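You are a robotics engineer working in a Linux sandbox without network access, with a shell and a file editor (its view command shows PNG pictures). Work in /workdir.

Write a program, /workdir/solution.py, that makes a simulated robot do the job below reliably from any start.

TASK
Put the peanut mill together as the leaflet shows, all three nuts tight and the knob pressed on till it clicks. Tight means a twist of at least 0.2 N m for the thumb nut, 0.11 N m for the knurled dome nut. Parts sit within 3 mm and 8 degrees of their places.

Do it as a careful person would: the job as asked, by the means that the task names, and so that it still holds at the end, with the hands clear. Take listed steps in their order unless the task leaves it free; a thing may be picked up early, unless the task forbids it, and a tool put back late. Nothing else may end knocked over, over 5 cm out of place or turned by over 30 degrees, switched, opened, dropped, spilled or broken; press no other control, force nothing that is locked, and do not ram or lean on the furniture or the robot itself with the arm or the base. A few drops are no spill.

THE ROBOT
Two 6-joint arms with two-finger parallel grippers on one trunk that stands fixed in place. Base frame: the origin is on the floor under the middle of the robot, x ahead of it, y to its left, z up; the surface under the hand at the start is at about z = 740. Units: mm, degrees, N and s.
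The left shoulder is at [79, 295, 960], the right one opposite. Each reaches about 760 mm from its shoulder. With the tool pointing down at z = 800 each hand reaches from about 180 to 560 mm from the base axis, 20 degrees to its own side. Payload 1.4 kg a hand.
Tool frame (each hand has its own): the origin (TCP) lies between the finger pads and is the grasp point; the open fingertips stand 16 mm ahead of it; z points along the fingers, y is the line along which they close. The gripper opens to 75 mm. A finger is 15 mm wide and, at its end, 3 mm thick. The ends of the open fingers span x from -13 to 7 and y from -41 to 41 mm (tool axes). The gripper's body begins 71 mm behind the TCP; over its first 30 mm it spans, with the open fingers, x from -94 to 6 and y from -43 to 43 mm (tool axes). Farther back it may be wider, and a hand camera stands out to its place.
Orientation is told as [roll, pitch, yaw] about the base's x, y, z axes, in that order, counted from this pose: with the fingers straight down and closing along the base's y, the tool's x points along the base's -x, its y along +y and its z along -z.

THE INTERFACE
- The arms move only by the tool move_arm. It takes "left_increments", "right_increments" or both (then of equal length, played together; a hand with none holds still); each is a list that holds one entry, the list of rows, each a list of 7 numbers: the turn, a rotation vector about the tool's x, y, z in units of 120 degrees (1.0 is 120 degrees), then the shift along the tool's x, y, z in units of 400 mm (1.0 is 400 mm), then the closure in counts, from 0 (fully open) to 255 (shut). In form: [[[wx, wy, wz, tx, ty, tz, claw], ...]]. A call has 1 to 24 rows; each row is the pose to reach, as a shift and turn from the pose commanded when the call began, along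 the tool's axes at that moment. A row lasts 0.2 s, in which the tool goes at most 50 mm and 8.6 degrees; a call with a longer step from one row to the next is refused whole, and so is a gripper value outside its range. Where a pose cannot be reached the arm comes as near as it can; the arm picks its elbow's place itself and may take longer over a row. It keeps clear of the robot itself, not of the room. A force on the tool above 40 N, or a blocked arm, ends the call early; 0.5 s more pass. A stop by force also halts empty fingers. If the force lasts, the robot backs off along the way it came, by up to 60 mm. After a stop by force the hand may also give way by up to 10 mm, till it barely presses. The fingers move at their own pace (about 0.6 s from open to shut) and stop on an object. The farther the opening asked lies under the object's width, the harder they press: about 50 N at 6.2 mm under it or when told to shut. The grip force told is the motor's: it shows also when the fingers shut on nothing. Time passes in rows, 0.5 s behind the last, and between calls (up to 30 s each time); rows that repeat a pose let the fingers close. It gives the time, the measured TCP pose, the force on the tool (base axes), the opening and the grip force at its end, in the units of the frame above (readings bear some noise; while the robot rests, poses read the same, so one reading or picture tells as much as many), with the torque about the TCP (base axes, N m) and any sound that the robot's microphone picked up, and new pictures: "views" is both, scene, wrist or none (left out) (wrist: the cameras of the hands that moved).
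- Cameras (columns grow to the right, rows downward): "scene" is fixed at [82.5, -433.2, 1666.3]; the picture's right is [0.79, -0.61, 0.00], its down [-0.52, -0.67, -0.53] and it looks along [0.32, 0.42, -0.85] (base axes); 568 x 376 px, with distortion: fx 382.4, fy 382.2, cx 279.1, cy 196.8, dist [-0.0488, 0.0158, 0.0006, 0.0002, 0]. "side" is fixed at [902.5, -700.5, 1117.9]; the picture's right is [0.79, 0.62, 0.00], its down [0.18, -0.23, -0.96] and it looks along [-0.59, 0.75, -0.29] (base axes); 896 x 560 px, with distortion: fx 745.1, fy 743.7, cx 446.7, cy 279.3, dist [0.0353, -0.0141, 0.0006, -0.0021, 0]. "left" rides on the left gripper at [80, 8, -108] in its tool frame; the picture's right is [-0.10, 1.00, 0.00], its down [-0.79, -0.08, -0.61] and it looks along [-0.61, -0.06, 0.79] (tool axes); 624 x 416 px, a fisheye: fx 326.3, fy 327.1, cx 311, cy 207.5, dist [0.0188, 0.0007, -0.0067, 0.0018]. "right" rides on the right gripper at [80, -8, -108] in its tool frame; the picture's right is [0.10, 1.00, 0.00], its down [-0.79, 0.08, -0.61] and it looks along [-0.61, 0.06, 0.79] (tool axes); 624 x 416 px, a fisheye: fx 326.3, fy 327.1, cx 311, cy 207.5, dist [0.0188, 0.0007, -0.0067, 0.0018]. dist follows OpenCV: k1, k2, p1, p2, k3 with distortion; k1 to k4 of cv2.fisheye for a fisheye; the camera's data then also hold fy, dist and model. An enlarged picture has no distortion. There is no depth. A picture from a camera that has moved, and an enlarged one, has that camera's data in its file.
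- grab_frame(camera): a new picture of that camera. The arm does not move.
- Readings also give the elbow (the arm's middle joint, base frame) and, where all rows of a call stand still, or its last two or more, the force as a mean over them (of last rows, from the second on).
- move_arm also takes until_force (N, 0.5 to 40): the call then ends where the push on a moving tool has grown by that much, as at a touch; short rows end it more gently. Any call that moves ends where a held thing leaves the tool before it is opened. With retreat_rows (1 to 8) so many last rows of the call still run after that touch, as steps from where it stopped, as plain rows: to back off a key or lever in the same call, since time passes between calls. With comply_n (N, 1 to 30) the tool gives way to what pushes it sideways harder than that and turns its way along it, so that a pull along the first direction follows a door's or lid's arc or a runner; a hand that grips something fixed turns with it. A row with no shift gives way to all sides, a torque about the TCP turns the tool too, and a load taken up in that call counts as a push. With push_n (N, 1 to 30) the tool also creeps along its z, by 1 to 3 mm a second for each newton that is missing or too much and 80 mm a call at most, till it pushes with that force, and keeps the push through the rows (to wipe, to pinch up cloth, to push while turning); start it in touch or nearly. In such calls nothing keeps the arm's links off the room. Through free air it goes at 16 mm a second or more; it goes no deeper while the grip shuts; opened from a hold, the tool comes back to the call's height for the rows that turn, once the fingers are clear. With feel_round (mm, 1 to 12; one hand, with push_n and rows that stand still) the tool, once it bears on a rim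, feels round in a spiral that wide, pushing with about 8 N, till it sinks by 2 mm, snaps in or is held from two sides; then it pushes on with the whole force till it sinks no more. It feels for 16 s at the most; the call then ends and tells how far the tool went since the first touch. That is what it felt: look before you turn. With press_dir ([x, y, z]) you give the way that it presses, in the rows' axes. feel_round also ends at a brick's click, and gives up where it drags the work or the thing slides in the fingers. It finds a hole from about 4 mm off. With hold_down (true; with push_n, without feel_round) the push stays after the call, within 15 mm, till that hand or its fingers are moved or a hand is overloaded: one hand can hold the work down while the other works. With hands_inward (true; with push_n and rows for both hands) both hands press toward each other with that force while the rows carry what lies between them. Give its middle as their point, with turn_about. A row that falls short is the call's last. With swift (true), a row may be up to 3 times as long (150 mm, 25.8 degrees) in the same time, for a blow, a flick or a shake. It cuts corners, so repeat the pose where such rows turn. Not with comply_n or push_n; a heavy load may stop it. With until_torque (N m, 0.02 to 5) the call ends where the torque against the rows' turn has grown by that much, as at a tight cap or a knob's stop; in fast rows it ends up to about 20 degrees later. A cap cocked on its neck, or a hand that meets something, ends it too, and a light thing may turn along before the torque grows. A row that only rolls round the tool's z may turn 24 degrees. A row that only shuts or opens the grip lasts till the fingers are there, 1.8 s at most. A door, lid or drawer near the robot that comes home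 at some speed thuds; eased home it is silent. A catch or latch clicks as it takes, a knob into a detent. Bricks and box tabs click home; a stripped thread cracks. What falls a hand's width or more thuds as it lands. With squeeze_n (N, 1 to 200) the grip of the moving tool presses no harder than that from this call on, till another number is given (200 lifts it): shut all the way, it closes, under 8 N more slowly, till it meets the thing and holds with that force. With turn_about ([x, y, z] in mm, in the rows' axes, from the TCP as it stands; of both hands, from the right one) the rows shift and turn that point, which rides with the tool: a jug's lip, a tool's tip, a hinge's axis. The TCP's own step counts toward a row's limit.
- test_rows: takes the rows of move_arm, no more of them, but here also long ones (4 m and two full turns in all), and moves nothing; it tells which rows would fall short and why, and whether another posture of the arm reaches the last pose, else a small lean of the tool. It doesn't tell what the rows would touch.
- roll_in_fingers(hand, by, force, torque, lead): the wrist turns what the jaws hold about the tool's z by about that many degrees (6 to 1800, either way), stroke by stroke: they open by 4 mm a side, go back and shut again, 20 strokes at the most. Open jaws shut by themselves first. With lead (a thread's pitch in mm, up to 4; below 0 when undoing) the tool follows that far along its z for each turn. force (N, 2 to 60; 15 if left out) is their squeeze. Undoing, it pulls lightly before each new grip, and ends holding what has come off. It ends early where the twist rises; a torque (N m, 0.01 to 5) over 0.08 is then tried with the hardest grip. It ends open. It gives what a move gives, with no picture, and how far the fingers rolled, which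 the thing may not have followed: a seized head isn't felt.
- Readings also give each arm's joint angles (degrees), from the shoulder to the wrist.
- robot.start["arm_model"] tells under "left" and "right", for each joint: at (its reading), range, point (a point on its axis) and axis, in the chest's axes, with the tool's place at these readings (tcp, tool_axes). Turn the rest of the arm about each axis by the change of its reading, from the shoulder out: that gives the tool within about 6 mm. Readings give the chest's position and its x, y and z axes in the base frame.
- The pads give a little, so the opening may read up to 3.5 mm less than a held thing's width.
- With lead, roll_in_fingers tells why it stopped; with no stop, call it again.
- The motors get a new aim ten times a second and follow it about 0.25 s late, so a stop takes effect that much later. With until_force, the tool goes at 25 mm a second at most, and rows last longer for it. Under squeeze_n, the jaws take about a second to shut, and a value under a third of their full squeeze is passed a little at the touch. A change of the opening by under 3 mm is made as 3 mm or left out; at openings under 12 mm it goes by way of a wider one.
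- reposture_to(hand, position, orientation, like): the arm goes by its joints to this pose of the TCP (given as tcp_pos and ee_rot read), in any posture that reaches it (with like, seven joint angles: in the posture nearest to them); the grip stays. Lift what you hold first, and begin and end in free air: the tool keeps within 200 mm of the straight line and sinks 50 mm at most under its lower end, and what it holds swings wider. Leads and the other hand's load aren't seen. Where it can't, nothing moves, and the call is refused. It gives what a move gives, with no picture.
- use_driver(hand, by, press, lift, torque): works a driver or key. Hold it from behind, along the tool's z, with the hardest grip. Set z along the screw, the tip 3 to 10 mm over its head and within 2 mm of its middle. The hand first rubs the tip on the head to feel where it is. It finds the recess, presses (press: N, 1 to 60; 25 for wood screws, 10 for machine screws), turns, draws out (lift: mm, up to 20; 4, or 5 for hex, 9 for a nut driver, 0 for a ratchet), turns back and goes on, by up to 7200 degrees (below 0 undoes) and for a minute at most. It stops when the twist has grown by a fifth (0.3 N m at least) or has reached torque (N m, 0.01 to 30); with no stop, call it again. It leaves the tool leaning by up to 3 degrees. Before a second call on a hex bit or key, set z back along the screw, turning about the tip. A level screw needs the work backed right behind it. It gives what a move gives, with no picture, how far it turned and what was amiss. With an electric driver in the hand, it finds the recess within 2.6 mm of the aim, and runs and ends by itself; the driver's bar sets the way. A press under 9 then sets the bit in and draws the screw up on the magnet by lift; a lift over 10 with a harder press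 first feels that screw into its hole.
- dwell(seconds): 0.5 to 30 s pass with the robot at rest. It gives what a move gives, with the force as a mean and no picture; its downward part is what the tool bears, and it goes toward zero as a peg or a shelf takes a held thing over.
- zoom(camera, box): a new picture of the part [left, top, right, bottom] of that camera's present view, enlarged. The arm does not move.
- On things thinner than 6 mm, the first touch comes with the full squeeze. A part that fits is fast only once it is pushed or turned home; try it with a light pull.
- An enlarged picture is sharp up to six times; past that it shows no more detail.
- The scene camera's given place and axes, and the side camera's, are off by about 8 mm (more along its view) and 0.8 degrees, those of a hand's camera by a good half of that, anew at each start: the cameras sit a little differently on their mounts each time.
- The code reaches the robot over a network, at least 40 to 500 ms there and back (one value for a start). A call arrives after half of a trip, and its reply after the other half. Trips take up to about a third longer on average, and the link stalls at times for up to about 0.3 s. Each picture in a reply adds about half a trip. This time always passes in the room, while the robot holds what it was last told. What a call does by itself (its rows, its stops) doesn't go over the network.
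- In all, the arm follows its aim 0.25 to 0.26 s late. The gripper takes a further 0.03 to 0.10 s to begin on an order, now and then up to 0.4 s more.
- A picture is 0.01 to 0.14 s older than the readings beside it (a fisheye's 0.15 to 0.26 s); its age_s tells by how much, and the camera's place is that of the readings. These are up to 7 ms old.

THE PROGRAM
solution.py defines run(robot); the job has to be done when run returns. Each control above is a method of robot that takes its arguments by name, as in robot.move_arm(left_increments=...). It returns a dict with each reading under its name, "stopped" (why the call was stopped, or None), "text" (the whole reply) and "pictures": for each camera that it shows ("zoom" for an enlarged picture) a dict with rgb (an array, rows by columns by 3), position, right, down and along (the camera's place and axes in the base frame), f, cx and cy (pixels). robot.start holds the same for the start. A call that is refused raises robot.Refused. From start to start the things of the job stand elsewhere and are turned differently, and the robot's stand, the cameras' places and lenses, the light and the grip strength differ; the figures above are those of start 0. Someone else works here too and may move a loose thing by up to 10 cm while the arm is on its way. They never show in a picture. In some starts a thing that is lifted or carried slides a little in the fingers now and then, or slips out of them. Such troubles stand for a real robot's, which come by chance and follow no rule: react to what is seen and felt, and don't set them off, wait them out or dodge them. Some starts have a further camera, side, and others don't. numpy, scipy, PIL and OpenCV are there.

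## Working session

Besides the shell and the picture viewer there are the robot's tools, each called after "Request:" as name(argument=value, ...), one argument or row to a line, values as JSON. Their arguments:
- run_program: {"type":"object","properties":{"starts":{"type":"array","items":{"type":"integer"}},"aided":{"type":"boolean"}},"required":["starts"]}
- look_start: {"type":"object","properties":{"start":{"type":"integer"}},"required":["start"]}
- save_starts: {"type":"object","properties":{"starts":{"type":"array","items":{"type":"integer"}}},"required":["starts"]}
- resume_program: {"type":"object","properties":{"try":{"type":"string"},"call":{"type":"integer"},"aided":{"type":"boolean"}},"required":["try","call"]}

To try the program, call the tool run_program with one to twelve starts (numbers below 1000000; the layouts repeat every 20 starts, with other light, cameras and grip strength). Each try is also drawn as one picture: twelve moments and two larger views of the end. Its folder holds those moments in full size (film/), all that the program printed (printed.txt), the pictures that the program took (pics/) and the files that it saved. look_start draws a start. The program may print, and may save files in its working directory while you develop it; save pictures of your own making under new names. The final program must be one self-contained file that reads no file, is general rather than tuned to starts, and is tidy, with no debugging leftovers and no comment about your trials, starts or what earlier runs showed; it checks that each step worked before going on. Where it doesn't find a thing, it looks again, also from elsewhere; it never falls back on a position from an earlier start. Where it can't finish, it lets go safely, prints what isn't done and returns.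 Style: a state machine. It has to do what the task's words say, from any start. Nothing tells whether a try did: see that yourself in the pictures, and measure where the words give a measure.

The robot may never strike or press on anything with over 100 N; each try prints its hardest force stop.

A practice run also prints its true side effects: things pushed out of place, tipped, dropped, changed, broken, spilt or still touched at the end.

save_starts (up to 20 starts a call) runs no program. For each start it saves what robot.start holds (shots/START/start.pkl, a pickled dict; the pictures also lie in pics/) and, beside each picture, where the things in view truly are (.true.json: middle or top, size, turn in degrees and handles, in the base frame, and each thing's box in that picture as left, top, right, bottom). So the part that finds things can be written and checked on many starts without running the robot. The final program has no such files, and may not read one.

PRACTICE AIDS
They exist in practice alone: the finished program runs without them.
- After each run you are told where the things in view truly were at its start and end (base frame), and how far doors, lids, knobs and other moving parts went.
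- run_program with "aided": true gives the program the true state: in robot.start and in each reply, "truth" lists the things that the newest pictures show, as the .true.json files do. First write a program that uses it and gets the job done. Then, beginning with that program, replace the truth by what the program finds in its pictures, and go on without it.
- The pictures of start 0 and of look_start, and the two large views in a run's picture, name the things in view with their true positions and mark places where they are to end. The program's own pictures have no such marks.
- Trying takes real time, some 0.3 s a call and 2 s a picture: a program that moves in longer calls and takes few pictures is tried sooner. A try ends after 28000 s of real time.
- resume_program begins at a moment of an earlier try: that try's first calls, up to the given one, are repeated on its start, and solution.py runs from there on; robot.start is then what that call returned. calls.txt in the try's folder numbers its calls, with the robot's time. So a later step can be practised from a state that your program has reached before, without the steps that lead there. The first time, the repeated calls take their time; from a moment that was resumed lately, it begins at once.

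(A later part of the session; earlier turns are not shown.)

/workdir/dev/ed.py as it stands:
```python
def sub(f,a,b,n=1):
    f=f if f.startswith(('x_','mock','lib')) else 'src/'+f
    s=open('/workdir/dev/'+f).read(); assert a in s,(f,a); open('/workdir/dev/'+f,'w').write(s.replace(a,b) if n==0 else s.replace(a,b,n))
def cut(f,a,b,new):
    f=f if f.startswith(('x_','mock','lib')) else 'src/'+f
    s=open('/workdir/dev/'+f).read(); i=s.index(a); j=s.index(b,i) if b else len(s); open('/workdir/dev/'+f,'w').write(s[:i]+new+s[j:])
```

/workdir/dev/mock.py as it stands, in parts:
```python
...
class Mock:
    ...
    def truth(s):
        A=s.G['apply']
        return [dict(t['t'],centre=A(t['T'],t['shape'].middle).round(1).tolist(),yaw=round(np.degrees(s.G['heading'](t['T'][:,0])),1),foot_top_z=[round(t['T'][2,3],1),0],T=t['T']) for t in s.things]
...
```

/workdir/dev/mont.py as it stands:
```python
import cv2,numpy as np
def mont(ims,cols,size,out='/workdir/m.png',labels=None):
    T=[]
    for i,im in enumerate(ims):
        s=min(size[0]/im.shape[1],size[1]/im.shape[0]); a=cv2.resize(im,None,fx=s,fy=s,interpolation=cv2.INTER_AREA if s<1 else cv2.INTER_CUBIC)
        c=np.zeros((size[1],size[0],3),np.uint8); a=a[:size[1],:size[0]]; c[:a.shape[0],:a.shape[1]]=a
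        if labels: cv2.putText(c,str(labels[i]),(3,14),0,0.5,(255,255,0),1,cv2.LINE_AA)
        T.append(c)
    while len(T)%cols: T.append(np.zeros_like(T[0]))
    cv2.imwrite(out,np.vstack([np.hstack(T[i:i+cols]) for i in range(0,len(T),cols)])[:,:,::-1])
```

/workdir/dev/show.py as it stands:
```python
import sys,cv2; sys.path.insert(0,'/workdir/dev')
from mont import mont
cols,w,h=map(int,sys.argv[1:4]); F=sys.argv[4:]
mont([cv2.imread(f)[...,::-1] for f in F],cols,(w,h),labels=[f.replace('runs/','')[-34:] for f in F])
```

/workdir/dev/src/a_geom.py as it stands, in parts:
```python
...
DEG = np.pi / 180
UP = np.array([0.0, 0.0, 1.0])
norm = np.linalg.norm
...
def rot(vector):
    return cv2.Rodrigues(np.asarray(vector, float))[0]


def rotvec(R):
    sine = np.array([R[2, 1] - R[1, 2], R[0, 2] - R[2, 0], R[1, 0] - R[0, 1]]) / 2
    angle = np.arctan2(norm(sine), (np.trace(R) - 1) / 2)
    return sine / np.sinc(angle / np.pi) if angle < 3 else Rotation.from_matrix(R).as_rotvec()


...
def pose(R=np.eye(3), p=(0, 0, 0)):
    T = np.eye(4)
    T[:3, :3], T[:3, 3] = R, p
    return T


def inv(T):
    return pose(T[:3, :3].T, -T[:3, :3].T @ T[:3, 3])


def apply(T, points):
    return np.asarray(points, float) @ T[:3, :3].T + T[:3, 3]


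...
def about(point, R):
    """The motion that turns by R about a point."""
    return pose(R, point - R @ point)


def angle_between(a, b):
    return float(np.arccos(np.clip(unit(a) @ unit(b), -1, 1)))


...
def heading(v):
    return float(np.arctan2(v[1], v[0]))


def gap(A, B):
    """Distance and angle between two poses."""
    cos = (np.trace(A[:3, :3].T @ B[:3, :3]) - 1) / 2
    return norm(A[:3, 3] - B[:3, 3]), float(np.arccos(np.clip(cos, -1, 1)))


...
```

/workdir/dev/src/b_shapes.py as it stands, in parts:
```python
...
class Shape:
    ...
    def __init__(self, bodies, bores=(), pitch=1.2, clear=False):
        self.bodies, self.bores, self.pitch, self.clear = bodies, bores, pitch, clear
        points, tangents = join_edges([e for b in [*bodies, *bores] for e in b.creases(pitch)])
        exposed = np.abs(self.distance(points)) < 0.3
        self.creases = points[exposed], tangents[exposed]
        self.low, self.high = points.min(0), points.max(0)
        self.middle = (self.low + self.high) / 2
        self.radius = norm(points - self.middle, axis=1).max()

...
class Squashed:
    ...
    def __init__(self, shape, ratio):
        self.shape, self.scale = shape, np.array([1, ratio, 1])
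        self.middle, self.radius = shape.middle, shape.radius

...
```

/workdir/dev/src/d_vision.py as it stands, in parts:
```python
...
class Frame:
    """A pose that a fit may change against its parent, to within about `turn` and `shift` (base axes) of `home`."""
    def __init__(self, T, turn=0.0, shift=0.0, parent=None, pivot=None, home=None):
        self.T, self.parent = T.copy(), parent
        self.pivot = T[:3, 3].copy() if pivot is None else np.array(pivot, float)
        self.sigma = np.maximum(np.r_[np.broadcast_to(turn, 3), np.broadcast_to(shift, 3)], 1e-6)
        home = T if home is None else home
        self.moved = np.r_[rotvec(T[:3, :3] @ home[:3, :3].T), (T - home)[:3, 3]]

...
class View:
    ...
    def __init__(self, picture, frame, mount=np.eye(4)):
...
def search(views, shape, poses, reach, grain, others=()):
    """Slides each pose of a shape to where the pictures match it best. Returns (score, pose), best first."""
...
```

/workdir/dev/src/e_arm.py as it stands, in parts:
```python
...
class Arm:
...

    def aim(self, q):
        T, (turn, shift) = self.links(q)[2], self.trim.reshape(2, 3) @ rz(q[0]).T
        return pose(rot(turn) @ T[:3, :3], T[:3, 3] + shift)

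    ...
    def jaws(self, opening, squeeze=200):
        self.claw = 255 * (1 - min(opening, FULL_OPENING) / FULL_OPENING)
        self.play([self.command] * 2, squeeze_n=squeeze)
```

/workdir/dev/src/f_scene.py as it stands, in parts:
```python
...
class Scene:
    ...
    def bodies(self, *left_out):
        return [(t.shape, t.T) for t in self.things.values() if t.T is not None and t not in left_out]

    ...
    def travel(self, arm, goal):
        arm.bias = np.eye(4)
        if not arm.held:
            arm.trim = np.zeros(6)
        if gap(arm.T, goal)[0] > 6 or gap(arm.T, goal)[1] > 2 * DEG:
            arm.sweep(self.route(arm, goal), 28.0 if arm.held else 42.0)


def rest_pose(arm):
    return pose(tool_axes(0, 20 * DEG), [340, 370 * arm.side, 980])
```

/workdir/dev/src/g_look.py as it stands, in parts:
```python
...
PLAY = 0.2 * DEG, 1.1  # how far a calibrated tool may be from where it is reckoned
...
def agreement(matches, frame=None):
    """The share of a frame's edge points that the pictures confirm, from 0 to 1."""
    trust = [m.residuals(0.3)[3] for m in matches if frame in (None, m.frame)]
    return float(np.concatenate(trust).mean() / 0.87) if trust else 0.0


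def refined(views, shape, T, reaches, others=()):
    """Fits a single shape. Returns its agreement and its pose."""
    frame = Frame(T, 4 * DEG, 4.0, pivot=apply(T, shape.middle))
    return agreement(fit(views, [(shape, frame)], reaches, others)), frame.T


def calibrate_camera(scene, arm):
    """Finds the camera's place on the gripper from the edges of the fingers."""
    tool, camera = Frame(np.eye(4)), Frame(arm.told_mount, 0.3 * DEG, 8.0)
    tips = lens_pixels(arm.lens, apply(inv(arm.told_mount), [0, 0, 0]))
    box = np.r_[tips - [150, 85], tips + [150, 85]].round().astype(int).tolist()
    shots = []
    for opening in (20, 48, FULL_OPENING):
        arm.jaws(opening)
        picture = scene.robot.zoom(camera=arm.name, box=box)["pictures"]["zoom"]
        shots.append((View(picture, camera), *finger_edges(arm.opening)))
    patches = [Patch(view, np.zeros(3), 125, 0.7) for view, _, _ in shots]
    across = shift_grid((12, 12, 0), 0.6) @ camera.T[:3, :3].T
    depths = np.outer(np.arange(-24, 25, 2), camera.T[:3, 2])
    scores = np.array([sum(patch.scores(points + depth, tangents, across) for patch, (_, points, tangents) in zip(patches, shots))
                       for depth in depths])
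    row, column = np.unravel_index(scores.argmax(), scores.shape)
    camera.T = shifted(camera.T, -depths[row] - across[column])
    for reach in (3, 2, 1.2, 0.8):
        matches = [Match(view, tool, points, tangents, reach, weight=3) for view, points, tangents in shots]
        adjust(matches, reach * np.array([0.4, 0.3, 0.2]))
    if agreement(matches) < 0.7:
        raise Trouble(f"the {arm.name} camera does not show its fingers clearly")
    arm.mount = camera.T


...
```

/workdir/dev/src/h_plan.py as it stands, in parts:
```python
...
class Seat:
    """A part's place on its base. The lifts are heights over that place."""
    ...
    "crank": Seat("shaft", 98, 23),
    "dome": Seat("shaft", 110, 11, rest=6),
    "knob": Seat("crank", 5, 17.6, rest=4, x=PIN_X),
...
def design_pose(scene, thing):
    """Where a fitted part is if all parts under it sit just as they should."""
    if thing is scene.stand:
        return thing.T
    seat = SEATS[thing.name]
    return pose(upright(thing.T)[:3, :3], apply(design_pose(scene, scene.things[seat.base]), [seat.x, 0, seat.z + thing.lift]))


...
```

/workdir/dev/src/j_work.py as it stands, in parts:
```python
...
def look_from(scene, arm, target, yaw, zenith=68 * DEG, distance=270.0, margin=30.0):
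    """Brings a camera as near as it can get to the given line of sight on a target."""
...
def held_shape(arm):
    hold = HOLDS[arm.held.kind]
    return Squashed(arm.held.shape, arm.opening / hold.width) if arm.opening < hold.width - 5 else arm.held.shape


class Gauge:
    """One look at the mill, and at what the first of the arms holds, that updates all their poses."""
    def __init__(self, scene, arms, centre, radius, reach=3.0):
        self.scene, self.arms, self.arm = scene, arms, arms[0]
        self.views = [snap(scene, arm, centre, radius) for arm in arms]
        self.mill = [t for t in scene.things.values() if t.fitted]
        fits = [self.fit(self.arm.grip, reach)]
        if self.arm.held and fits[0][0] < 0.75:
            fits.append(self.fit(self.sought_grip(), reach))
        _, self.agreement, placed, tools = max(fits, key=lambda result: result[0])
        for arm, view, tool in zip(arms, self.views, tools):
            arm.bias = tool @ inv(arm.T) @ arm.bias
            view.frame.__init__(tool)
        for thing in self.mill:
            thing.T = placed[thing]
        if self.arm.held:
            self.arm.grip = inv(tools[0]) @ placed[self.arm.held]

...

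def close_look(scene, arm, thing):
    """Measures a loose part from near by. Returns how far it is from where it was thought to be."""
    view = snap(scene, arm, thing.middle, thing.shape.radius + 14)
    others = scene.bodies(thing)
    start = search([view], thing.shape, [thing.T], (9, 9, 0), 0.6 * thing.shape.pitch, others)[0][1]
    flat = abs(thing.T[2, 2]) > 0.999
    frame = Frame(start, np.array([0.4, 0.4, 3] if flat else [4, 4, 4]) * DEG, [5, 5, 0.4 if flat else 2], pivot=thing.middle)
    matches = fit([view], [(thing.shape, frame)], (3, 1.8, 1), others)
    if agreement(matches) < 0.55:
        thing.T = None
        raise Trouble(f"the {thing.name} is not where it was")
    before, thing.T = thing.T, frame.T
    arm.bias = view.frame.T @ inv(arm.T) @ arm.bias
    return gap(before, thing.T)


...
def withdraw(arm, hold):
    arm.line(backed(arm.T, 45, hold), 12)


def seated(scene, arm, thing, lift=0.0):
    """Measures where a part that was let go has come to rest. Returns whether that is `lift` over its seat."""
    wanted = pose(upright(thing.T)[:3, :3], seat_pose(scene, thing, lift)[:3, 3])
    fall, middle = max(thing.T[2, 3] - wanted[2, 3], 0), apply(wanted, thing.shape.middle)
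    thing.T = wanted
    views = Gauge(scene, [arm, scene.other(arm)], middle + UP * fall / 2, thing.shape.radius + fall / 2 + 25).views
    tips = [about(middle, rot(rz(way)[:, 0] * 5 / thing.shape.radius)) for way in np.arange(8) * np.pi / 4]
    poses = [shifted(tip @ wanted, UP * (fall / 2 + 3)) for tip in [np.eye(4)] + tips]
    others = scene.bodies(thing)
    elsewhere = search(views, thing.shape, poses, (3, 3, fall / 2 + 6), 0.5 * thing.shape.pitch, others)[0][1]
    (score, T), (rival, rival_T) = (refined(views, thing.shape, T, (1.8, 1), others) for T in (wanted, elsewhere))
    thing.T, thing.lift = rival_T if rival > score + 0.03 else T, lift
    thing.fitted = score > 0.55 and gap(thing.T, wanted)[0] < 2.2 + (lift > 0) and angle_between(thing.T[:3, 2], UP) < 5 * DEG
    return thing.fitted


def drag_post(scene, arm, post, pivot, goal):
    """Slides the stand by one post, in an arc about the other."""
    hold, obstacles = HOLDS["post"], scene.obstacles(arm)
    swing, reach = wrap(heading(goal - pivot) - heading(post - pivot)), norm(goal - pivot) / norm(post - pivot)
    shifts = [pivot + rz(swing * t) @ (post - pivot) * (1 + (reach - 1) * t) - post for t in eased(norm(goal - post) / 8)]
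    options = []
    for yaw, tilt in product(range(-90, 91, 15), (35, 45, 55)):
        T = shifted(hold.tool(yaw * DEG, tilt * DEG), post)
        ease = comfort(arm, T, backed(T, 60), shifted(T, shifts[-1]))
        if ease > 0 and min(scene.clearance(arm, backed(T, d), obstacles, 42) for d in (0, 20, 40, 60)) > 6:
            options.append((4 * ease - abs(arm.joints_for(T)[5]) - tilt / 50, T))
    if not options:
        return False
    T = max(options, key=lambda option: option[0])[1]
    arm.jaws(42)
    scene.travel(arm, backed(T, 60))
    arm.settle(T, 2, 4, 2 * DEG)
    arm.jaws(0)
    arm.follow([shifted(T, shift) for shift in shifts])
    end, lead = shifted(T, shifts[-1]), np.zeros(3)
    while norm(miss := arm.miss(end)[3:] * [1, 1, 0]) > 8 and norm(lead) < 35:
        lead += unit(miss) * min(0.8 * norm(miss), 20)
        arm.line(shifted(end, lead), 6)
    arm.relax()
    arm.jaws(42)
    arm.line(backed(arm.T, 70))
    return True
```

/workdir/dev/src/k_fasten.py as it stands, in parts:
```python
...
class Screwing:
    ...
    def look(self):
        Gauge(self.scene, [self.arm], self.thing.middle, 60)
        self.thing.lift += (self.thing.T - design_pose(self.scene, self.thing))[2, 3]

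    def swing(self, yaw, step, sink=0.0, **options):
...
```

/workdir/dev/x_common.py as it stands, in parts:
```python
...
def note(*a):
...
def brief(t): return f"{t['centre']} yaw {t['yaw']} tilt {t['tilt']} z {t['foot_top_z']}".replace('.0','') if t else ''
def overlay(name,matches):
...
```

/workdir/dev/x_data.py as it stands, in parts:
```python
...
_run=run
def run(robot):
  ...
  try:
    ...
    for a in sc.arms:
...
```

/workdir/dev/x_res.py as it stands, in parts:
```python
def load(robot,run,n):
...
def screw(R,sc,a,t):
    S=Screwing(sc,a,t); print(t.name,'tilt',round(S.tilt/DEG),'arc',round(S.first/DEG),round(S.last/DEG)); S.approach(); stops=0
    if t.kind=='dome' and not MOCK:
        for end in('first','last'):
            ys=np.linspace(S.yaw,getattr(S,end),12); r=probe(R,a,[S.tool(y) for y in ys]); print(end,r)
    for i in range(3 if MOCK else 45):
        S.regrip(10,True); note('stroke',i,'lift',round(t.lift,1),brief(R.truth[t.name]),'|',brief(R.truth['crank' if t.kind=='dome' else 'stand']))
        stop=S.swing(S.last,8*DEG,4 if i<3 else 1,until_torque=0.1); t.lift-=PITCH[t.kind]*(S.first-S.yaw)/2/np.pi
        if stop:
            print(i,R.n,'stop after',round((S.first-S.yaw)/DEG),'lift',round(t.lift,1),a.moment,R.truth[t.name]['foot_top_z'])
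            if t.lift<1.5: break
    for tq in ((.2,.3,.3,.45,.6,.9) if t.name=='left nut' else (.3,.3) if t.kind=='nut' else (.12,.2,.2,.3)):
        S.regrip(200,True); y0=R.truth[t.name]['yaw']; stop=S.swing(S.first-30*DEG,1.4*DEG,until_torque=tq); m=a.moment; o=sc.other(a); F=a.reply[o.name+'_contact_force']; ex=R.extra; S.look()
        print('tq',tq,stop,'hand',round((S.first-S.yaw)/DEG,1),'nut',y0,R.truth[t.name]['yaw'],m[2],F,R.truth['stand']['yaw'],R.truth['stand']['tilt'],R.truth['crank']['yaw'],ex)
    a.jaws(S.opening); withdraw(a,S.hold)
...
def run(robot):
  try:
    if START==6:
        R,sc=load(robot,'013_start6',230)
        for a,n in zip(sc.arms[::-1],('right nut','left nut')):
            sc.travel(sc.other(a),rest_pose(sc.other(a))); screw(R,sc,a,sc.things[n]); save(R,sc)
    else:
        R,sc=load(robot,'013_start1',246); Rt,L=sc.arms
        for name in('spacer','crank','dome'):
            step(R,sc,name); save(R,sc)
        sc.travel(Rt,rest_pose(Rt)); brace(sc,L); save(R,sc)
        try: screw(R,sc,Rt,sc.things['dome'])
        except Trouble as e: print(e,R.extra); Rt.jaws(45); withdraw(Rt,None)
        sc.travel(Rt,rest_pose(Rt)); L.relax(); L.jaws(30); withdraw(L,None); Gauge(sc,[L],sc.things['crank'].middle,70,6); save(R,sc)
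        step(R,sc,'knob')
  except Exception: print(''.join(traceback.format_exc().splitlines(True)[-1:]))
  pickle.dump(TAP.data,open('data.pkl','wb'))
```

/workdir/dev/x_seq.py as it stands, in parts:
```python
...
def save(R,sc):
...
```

View /workdir/m.png

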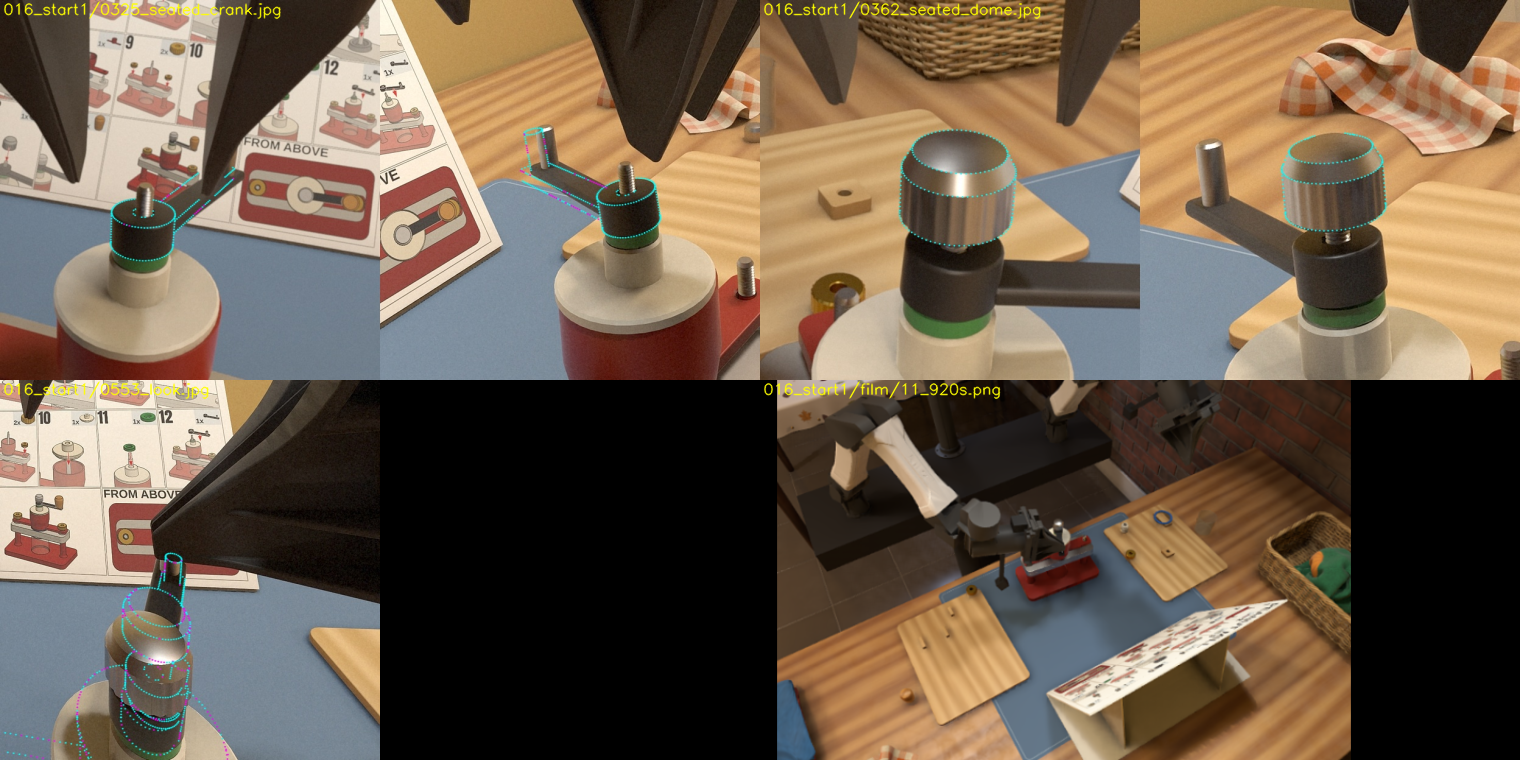

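```bash
cd /workdir; grep "gauge" runs/016_start1/notes.log | awk '$2>300 && ($2<400 || $2>500)' | cut -c1-200; grep -E "^(30[5-9]|31[0-9]|32[0-3]) " runs/016_start1/calls.log | cut -c1-150;  python3 dev/show.py 4 400 400 $(ls runs/016_start1/*look.jpg | awk -F/ '$3>"0363"' | head -4)
```

```text
# 301 gauge sta.93 dec.87 sha.71 hop.92 lid.86 spa.91 cra.71 bias [ 1.1 -0.8  0.7] 0.1 rel [ 3.34 -1.61 43.23] lean [-1.7  -2.13] yaw -46.4 [465, 95, 962] yaw 26 tilt 0 z [950, 973]
# 305 gauge sta.92 dec.73 sha.86 hop.97 lid.94 spa.95 cra.81 bias [ 1.2 -0.7  0.8] 0.2 rel [ 0.96  1.6  25.69] lean [ 0.86 -2.99] yaw -48.8 [463, 97, 944] yaw 26 tilt 3 z [930, 957]
# 308 gauge sta.93 dec.74 sha.87 hop.95 lid.95 spa.95 cra.80 bias [ 1.  -0.7  0.7] 0.2 rel [ 0.    0.64 27.18] lean [-0.38  0.1 ] yaw -46.8 [461, 98, 945] yaw 28 tilt 5 z [930, 959]
# 320 gauge sta.80 dec.98 sha.67 hop.93 lid.94 spa.89 cra.80 bias [ 1.5 -0.5  0.3] 0.4 rel [-0.07  0.42  0.35] lean [7.31 0.12] yaw 77.1 [463, 69, 918] yaw -24 tilt 5 z [904, 933]
# 325 gauge sta.73 dec.99 sha.85 hop.93 lid.95 spa.98 bias [ 1.2 -0.4  0.6] 0.1
# 345 gauge sta.91 dec.84 sha.68 hop.91 lid.85 spa.95 cra.74 dom.93 bias [ 0.7 -0.7  0.6] 0.4 rel [-0.36 -1.32 30.38] lean [0.71 0.4 ] yaw 59.8 [432, 81, 958] yaw 143 tilt 1 z [949, 968]
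# 351 gauge sta.77 dec.99 sha.96 hop.91 lid.85 spa1.00 cra.86 dom1.00 bias [ 0.5 -1.1  0.9] 0.3 rel [-0.14  0.51 14.19] lean [ 0.14 -0.13] yaw 59.6 [432, 83, 943] yaw 143 tilt 0 z [933, 952]
# 357 gauge sta.68 dec.99 sha.99 hop.96 lid.87 spa.99 cra.88 dom1.00 bias [ 0.8 -1.2  0.7] 0.3 rel [0.02 0.2  7.88] lean [0.07 0.02] yaw 59.5 [432, 82, 936] yaw 143 tilt 0 z [927, 945]
# 362 gauge sta.88 sha.98 hop.96 lid.85 spa.98 cra.88 bias [-0.  -0.8  0.9] 0.2
# 366 gauge dec.35 sha.88 hop.98 lid.88 spa.97 cra.83 dom.69 bias [0.4 0.6 2. ] 0.2
# 372 gauge sta.68 dec.90 sha.90 hop.95 lid.97 spa.99 cra.94 dom.82 bias [-0.5  0.2  1.7] 0.3
# 379 gauge sha.92 hop1.01 lid.96 spa.99 cra.83 dom.77 bias [ 0.3 -0.4  1.2] 0.0
# 386 gauge sha.97 hop1.00 lid.96 spa.98 cra.83 dom.78 bias [ 0.1 -0.9  1.4] 0.1
# 393 gauge sha.96 hop.97 lid.96 spa.99 cra.83 dom.78 bias [-0.1 -0.3  1.3] 0.0
# 502 gauge sta.85 sha.96 hop.96 lid.96 spa.99 cra.83 dom.78 bias [0.1 0.  1.8] 0.3
# 507 gauge sta.94 sha.94 hop.95 lid.97 spa.98 cra.83 dom.79 bias [-0.  -0.2  1.6] 0.2
# 512 gauge sta.91 sha.88 hop.93 lid.97 spa.99 cra.81 dom.80 bias [-0.1 -0.2  1.6] 0.3
# 517 gauge sta.92 sha.91 hop.91 lid.97 spa.98 cra.82 dom.82 bias [-0.3 -0.5  1.1] 0.3
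# 522 gauge sta.91 sha.97 hop.92 lid.97 spa.98 cra.83 dom.83 bias [-1.5 -1.  -0.4] 0.3
# 529 gauge sta.87 dec.89 sha.96 hop.94 lid.96 spa.98 cra.83 dom.77 bias [-3.8 -4.7 -4.8] 0.2
# 537 gauge sta.57 sha.93 hop.89 lid.97 spa.98 cra.81 dom.78 bias [-11.  -13.6 -18.2] 0.2
# 545 gauge sta.72 dec.64 sha.87 hop.66 lid.84 spa.96 cra.79 dom.68 bias [-39.2 -45.8 -58.3] 0.3
# 553 gauge dec.60 sha.64 hop.51 lid.59 spa.79 cra.76 dom.60 bias [-160.2 -193.4 -176.2] 3.6
306 443.3 r align>settle>line 2 [430.6, 71.3, 949.0] [1.0, -28.4, 52.9] F [-1.7, -0.9, -1.3] M [-0.03, 0.04, -0.03] 19.4 55.9  
309 445.2 r run>lower>line 2 [431.0, 70.3, 945.8] [1.2, -28.3, 53.1] F [-4.9, -4.1, -2.2] M [-0.01, -0.04, 0.01] 19.4 55.8  
310 446.8 r run>lower>line 5 [430.5, 71.7, 944.9] [1.2, -28.4, 53.2] F [0.3, 0.1, 0.4] M [-0.03, 0.02, -0.01] 19.4 55.8  
311 448.4 r run>lower>line 5 [430.1, 72.1, 941.8] [1.2, -28.3, 53.2] F [0.1, 0.3, 0.0] M [-0.03, 0.02, -0.01] 19.4 55.7  
312 450.5 r run>lower>line 7 [431.1, 72.9, 932.8] [1.2, -28.5, 53.2] F [1.6, 1.0, 2.2] M [-0.04, 0.06, 0.02] 19.4 56.3  
313 452.5 r run>lower>line 7 [432.2, 73.4, 932.5] [1.1, -29.4, 53.2] F [1.8, 1.3, 2.6] M [-0.05, 0.07, -0.01] 19.4 55.5  
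314 456.4 r run>twist>follow 16 [430.2, 72.7, 925.1] [1.6, -28.0, 53.6] F [0.8, 0.2, 0.3] M [0.0, 0.02, 0.02] 19.4 56.1  
315 458.2 r run>lower>line 6 [431.2, 72.6, 923.4] [1.5, -28.4, 53.5] F [1.7, 1.3, 0.6] M [-0.01, 0.05, 0.01] 19.4 55.8  
316 459.2 r run>lower>line 2 [431.3, 72.9, 922.9] [1.5, -28.7, 53.6] F [1.5, 1.1, 2.1] M [0.03, 0.01, 0.02] 19.4 55.6  
317 460.3 r run>lower>line 2 [431.7, 72.6, 922.6] [1.4, -29.0, 53.6] F [0.8, 0.8, 2.9] M [0.01, 0.04, 0.0] 19.4 55.7  
318 463.3 r run>step>follow 12 [433.3, 76.0, 924.8] [-0.8, -28.5, 1.1] F [-2.3, -2.5, -1.8] M [0.02, -0.02, 0.02] 19.4 55.6  
321 465.6 r step>let_go>relax 2 [433.8, 75.6, 924.8] [-0.7, -28.6, 1.1] F [2.1, 3.1, 1.3] M [0.01, 0.01, 0.02] 19.4 56.0  
322 466.8 r step>let_go>jaws 2 squeeze_n=200 [433.7, 75.8, 924.7] [-0.7, -28.6, 1.1] F [1.4, 1.3, -0.6] M [-0.01, 0.02, 0.02] 34.2 0.1  
323 468.8 r step>withdraw>line 7 [411.0, 73.9, 957.9] [-1.0, -28.2, 1.3] F [2.4, 1.7, -0.9] M [0.07, -0.02, 0.05] 34.2 0.0  
```

View /workdir/m.png

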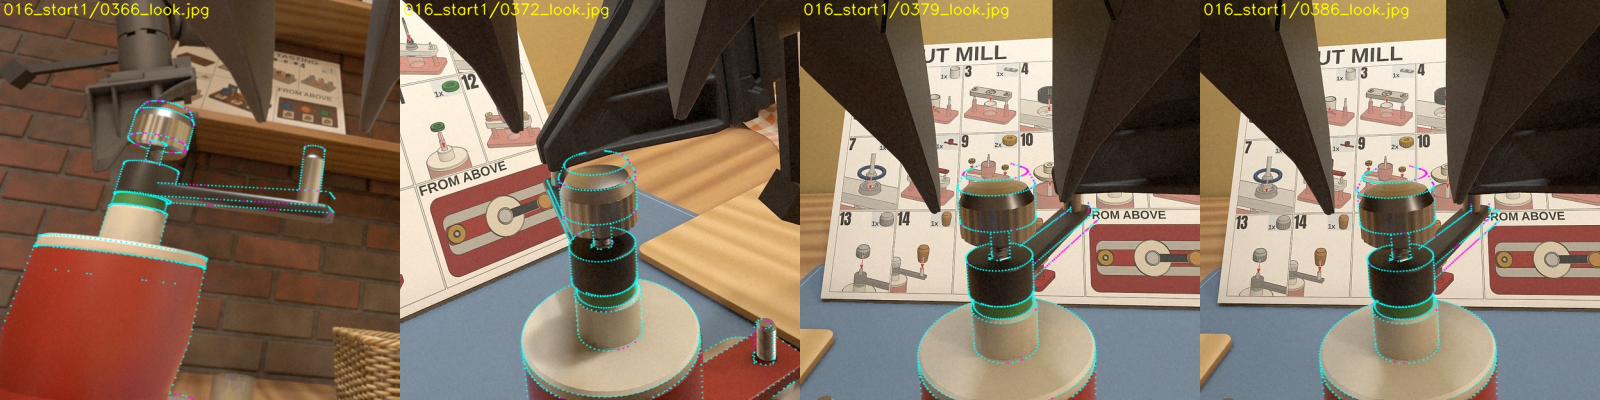

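```bash
cd /workdir/dev; tail -2 ../runs/016_start1/calls.txt | cut -c1-100; grep "^ *526" ../runs/016_start1/calls.txt | cut -c1-100; grep "^526" ../runs/016_start1/calls.log | cut -c1-100
python3 - <<'E'
from ed import *
sub('a_geom.py','def apply','''def rigid(T):
    """A pose, rid of the rounding errors that long products gather."""
    return pose(rot(rotvec(T[:3, :3])), T[:3, 3])


def apply''')
sub('b_shapes.py','''        self.radius = norm(points''','''        self.round = all(isinstance(body, (Lathe, Coil)) for body in bodies)
        self.radius = norm(points''')
sub('b_shapes.py','self.middle, self.radius = shape.middle, shape.radius','self.middle, self.radius, self.pitch, self.round = shape.middle, shape.radius, shape.pitch, True')
sub('e_arm.py','    def aim(','''    def seen_at(self, T):
        """Takes note of where a picture shows the tool to be."""
        self.bias = rigid(T @ inv(self.T) @ self.bias)

    def aim(''')
sub('d_vision.py','self.T, self.parent = T.copy(), parent','self.T, self.parent = rigid(T), parent')
sub('j_work.py','arm.bias = tool @ inv(arm.T) @ arm.bias','arm.seen_at(tool)')
sub('j_work.py','arm.bias = view.frame.T @ inv(arm.T) @ arm.bias','arm.seen_at(view.frame.T)')
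sub('g_look.py','def calibrate_camera','''def nudged(shape, T, size):
    """A pose, and the ones next to it in which the shape's ends have moved by `size` mm."""
    middle, steps = apply(T, shape.middle), (0, -size / shape.radius, size / shape.radius)
    return [about(middle, rot(T[:3, :3] @ turn)) @ T for turn in product(steps, steps, [0] if shape.round else steps)]


def hunt(views, shape, T, reach, sizes, others=()):
    """Like `refined`, but it also tries poses that lie too far off for a fit to find."""
    found = T
    for size in sizes:
        found = search(views, shape, nudged(shape, found, size), reach, max(size / 4, 0.6), others)[0][1]
        reach = np.minimum(reach, size / 2)
    (score, near), (rival, far) = (refined(views, shape, start, (1.8, 1), others) for start in (T, found))
    return (rival, far) if rival > score + 0.02 else (score, near)


def calibrate_camera''')
cut('j_work.py','        fits = [self.fit(self.arm.grip, reach)]','def close_look','''        self.fit(reach)
        if self.arm.held and self.agreement[self.arm.held] < 0.87:
            _, T = hunt(self.views, held_shape(self.arm), self.arm.T @ self.arm.grip, 9, (7, 3.5, 2), scene.bodies())
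            self.arm.grip = inv(self.arm.T) @ T
            self.fit(1.8)

    def fit(self, reach):
        for arm, view in zip(self.arms, self.views):
            view.frame.__init__(arm.T, *PLAY, home=inv(arm.bias) @ arm.T)
        stand = Frame(self.scene.stand.T, np.array([0, 0, 0.1]) * DEG * reach, np.array([0.3, 0.3, 0]) * reach)
        frames = {t: Frame(t.T, (3 if t.kind == "crank" else 0.4) * DEG, [0.4, 0.4, 0.8 if t.lift else 0.3],
                           stand, home=design_pose(self.scene, t)) for t in self.mill} | {self.scene.stand: stand}
        placed = [(thing.shape, frame) for thing, frame in frames.items()]
        if held := self.arm.held:
            frames[held] = Frame(self.arm.T @ self.arm.grip, 2 * DEG, 1.5, self.views[0].frame, apply(self.arm.T, 10 * UP))
            placed.append((held_shape(self.arm), frames[held]))
        matches = fit(self.views, placed, [r for r in (9, 6, 3, 1.8, 1) if r <= reach], self.scene.bodies(*self.mill))
        self.agreement = {thing: agreement(matches, frame) for thing, frame in frames.items()}
        for arm, view in zip(self.arms, self.views):
            arm.seen_at(view.frame.T)
            view.frame.__init__(arm.T)
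        for thing in self.mill:
            thing.T = frames[thing].T
        if held:
            self.arm.grip = inv(self.arm.T) @ frames[held].T


''')
cut('j_work.py','    tips = [about','def drag_post','''    score, thing.T = hunt(views, thing.shape, wanted, (4, 4, fall + 8), (5, 2.5), scene.bodies(thing))
    lean = angle_between(thing.T[:3, 2], UP)
    thing.fitted, thing.lift = score > 0.6 and gap(thing.T, wanted)[0] < 2.2 + (lift > 0) and lean < 7 * DEG, lift
    return thing.fitted


''')
sub('k_fasten.py','''
        self.thing.lift += (self.thing.T - design_pose(self.scene, self.thing))[2, 3]''','')
sub('h_plan.py','Seat("shaft", 110, 11, rest=6)','Seat("shaft", 111, 10, rest=6)')
cut('x_res.py',"        R,sc=load(robot,'013_start1',246)","        try: screw","""        R,sc=load(robot,'016_start1',369); Rt,L=sc.arms; R.n=526
        if not MOCK: Rt.note(robot.start); L.note(robot.start); Rt.command=Rt.read.copy()
        d=sc.things['dome']; d.lift=0; d.T=design_pose(sc,d)
        for a in sc.arms: a.bias=np.eye(4)
        Rt.jaws(40); withdraw(Rt,None)
""")
sub('x_res.py',"range(3 if MOCK else 45)","range(0)")
sub('x_res.py',"t.kind=='dome' and not MOCK","0")
sub('x_res.py',"Gauge(sc,[L],sc.things['crank'].middle,70,6); save(R,sc)","""c=sc.things['crank']; sc.travel(L,rest_pose(L))
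        for a in sc.arms: look_from(sc,a,c.middle,-a.side*50*DEG,60*DEG,300)
        g=Gauge(sc,sc.arms,c.middle,80,6); s,c.T=hunt(g.views,c.shape,c.T,8,(7,3.5,2),sc.bodies(c)); overlay('crank',TAP.matches); print('crank',s,heading(c.T[:,0])/DEG,c.T[:2,2]/DEG,brief(R.truth['crank'])); save(R,sc)""")
E
python3 build.py x_common.py x_seq.py x_res.py x_data.py && timeout 500 python3 mock.py 1 2>&1 | cut -c1-200 | grep -v "^tq\|^press" | tail
```

```text
556 916.6 s move_arm
557 919.6 s move_arm
526 861.3 s move_arm
526 861.3 l screw>swing>follow 14 until_torque=0.1 [426.8, 77.9, 953.1] [-4.3, -41.7, 6.9] F [-0.6, 
dome tilt 40 arc -30 -80
crank 0.9 -24.835821203801775 [-0.23  0.14] [462, 67.9, 919.1] yaw -24.8 tilt 0 z [907.7, 0]
knob 604 142.4 lift -140.1 True [393.2, -28.7, 787.1] yaw 3.5 tilt 0 z [772.9, 0]
mock 1 sim 144 pics 20 cpu 5
```

```bash
cd /workdir; ls; ls dev dev/src runs; wc -l dev/src/*.py dev/x_*.py
```

```text
dev
m.png
m2.png
pics
runs
shots
solution.py
start0
tab.py
dev:
__pycache__
build.py
cal
dims.py
ed.py
exp.py
kin.py
lay.py
lib.py
mock.py
mont.py
show.py
src
t1.py
t10.py
t11.py
t12.py
t13.py
t14.py
t2.py
t3.py
t4.py
t5.py
t6.py
t7.py
t8.py
t9.py
x_common.py
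x_data.py
x_phys.py
x_res.py
x_seq.py

dev/src:
a_geom.py
b_shapes.py
c_hand.py
c_parts.py
d_vision.py
e_arm.py
f_scene.py
g_look.py
h_plan.py
i_find.py
j_work.py
k_fasten.py

runs:
002_start1
003_start10
004_start13
005_start13
006_start13
007_start0
007_start10
007_start14
007_start2
007_start3
007_start7
008_start12
008_start16
008_start19
008_start5
008_start8
008_start9
009_start9
010_start1
010_start15
010_start6
010_start9
011_start1
011_start15
011_start6
011_start9
012_start1
012_start15
012_start6
012_start9
013_start1
013_start15
013_start6
013_start9
014_start6
015_start1
016_start1
  112 dev/src/a_geom.py
  217 dev/src/b_shapes.py
   46 dev/src/c_hand.py
   32 dev/src/c_parts.py
  232 dev/src/d_vision.py
  185 dev/src/e_arm.py
  131 dev/src/f_scene.py
  131 dev/src/g_look.py
  174 dev/src/h_plan.py
   33 dev/src/i_find.py
  231 dev/src/j_work.py
   80 dev/src/k_fasten.py
   76 dev/x_common.py
   17 dev/x_data.py
  112 dev/x_phys.py
   52 dev/x_res.py
   53 dev/x_seq.py
 1914 total
```

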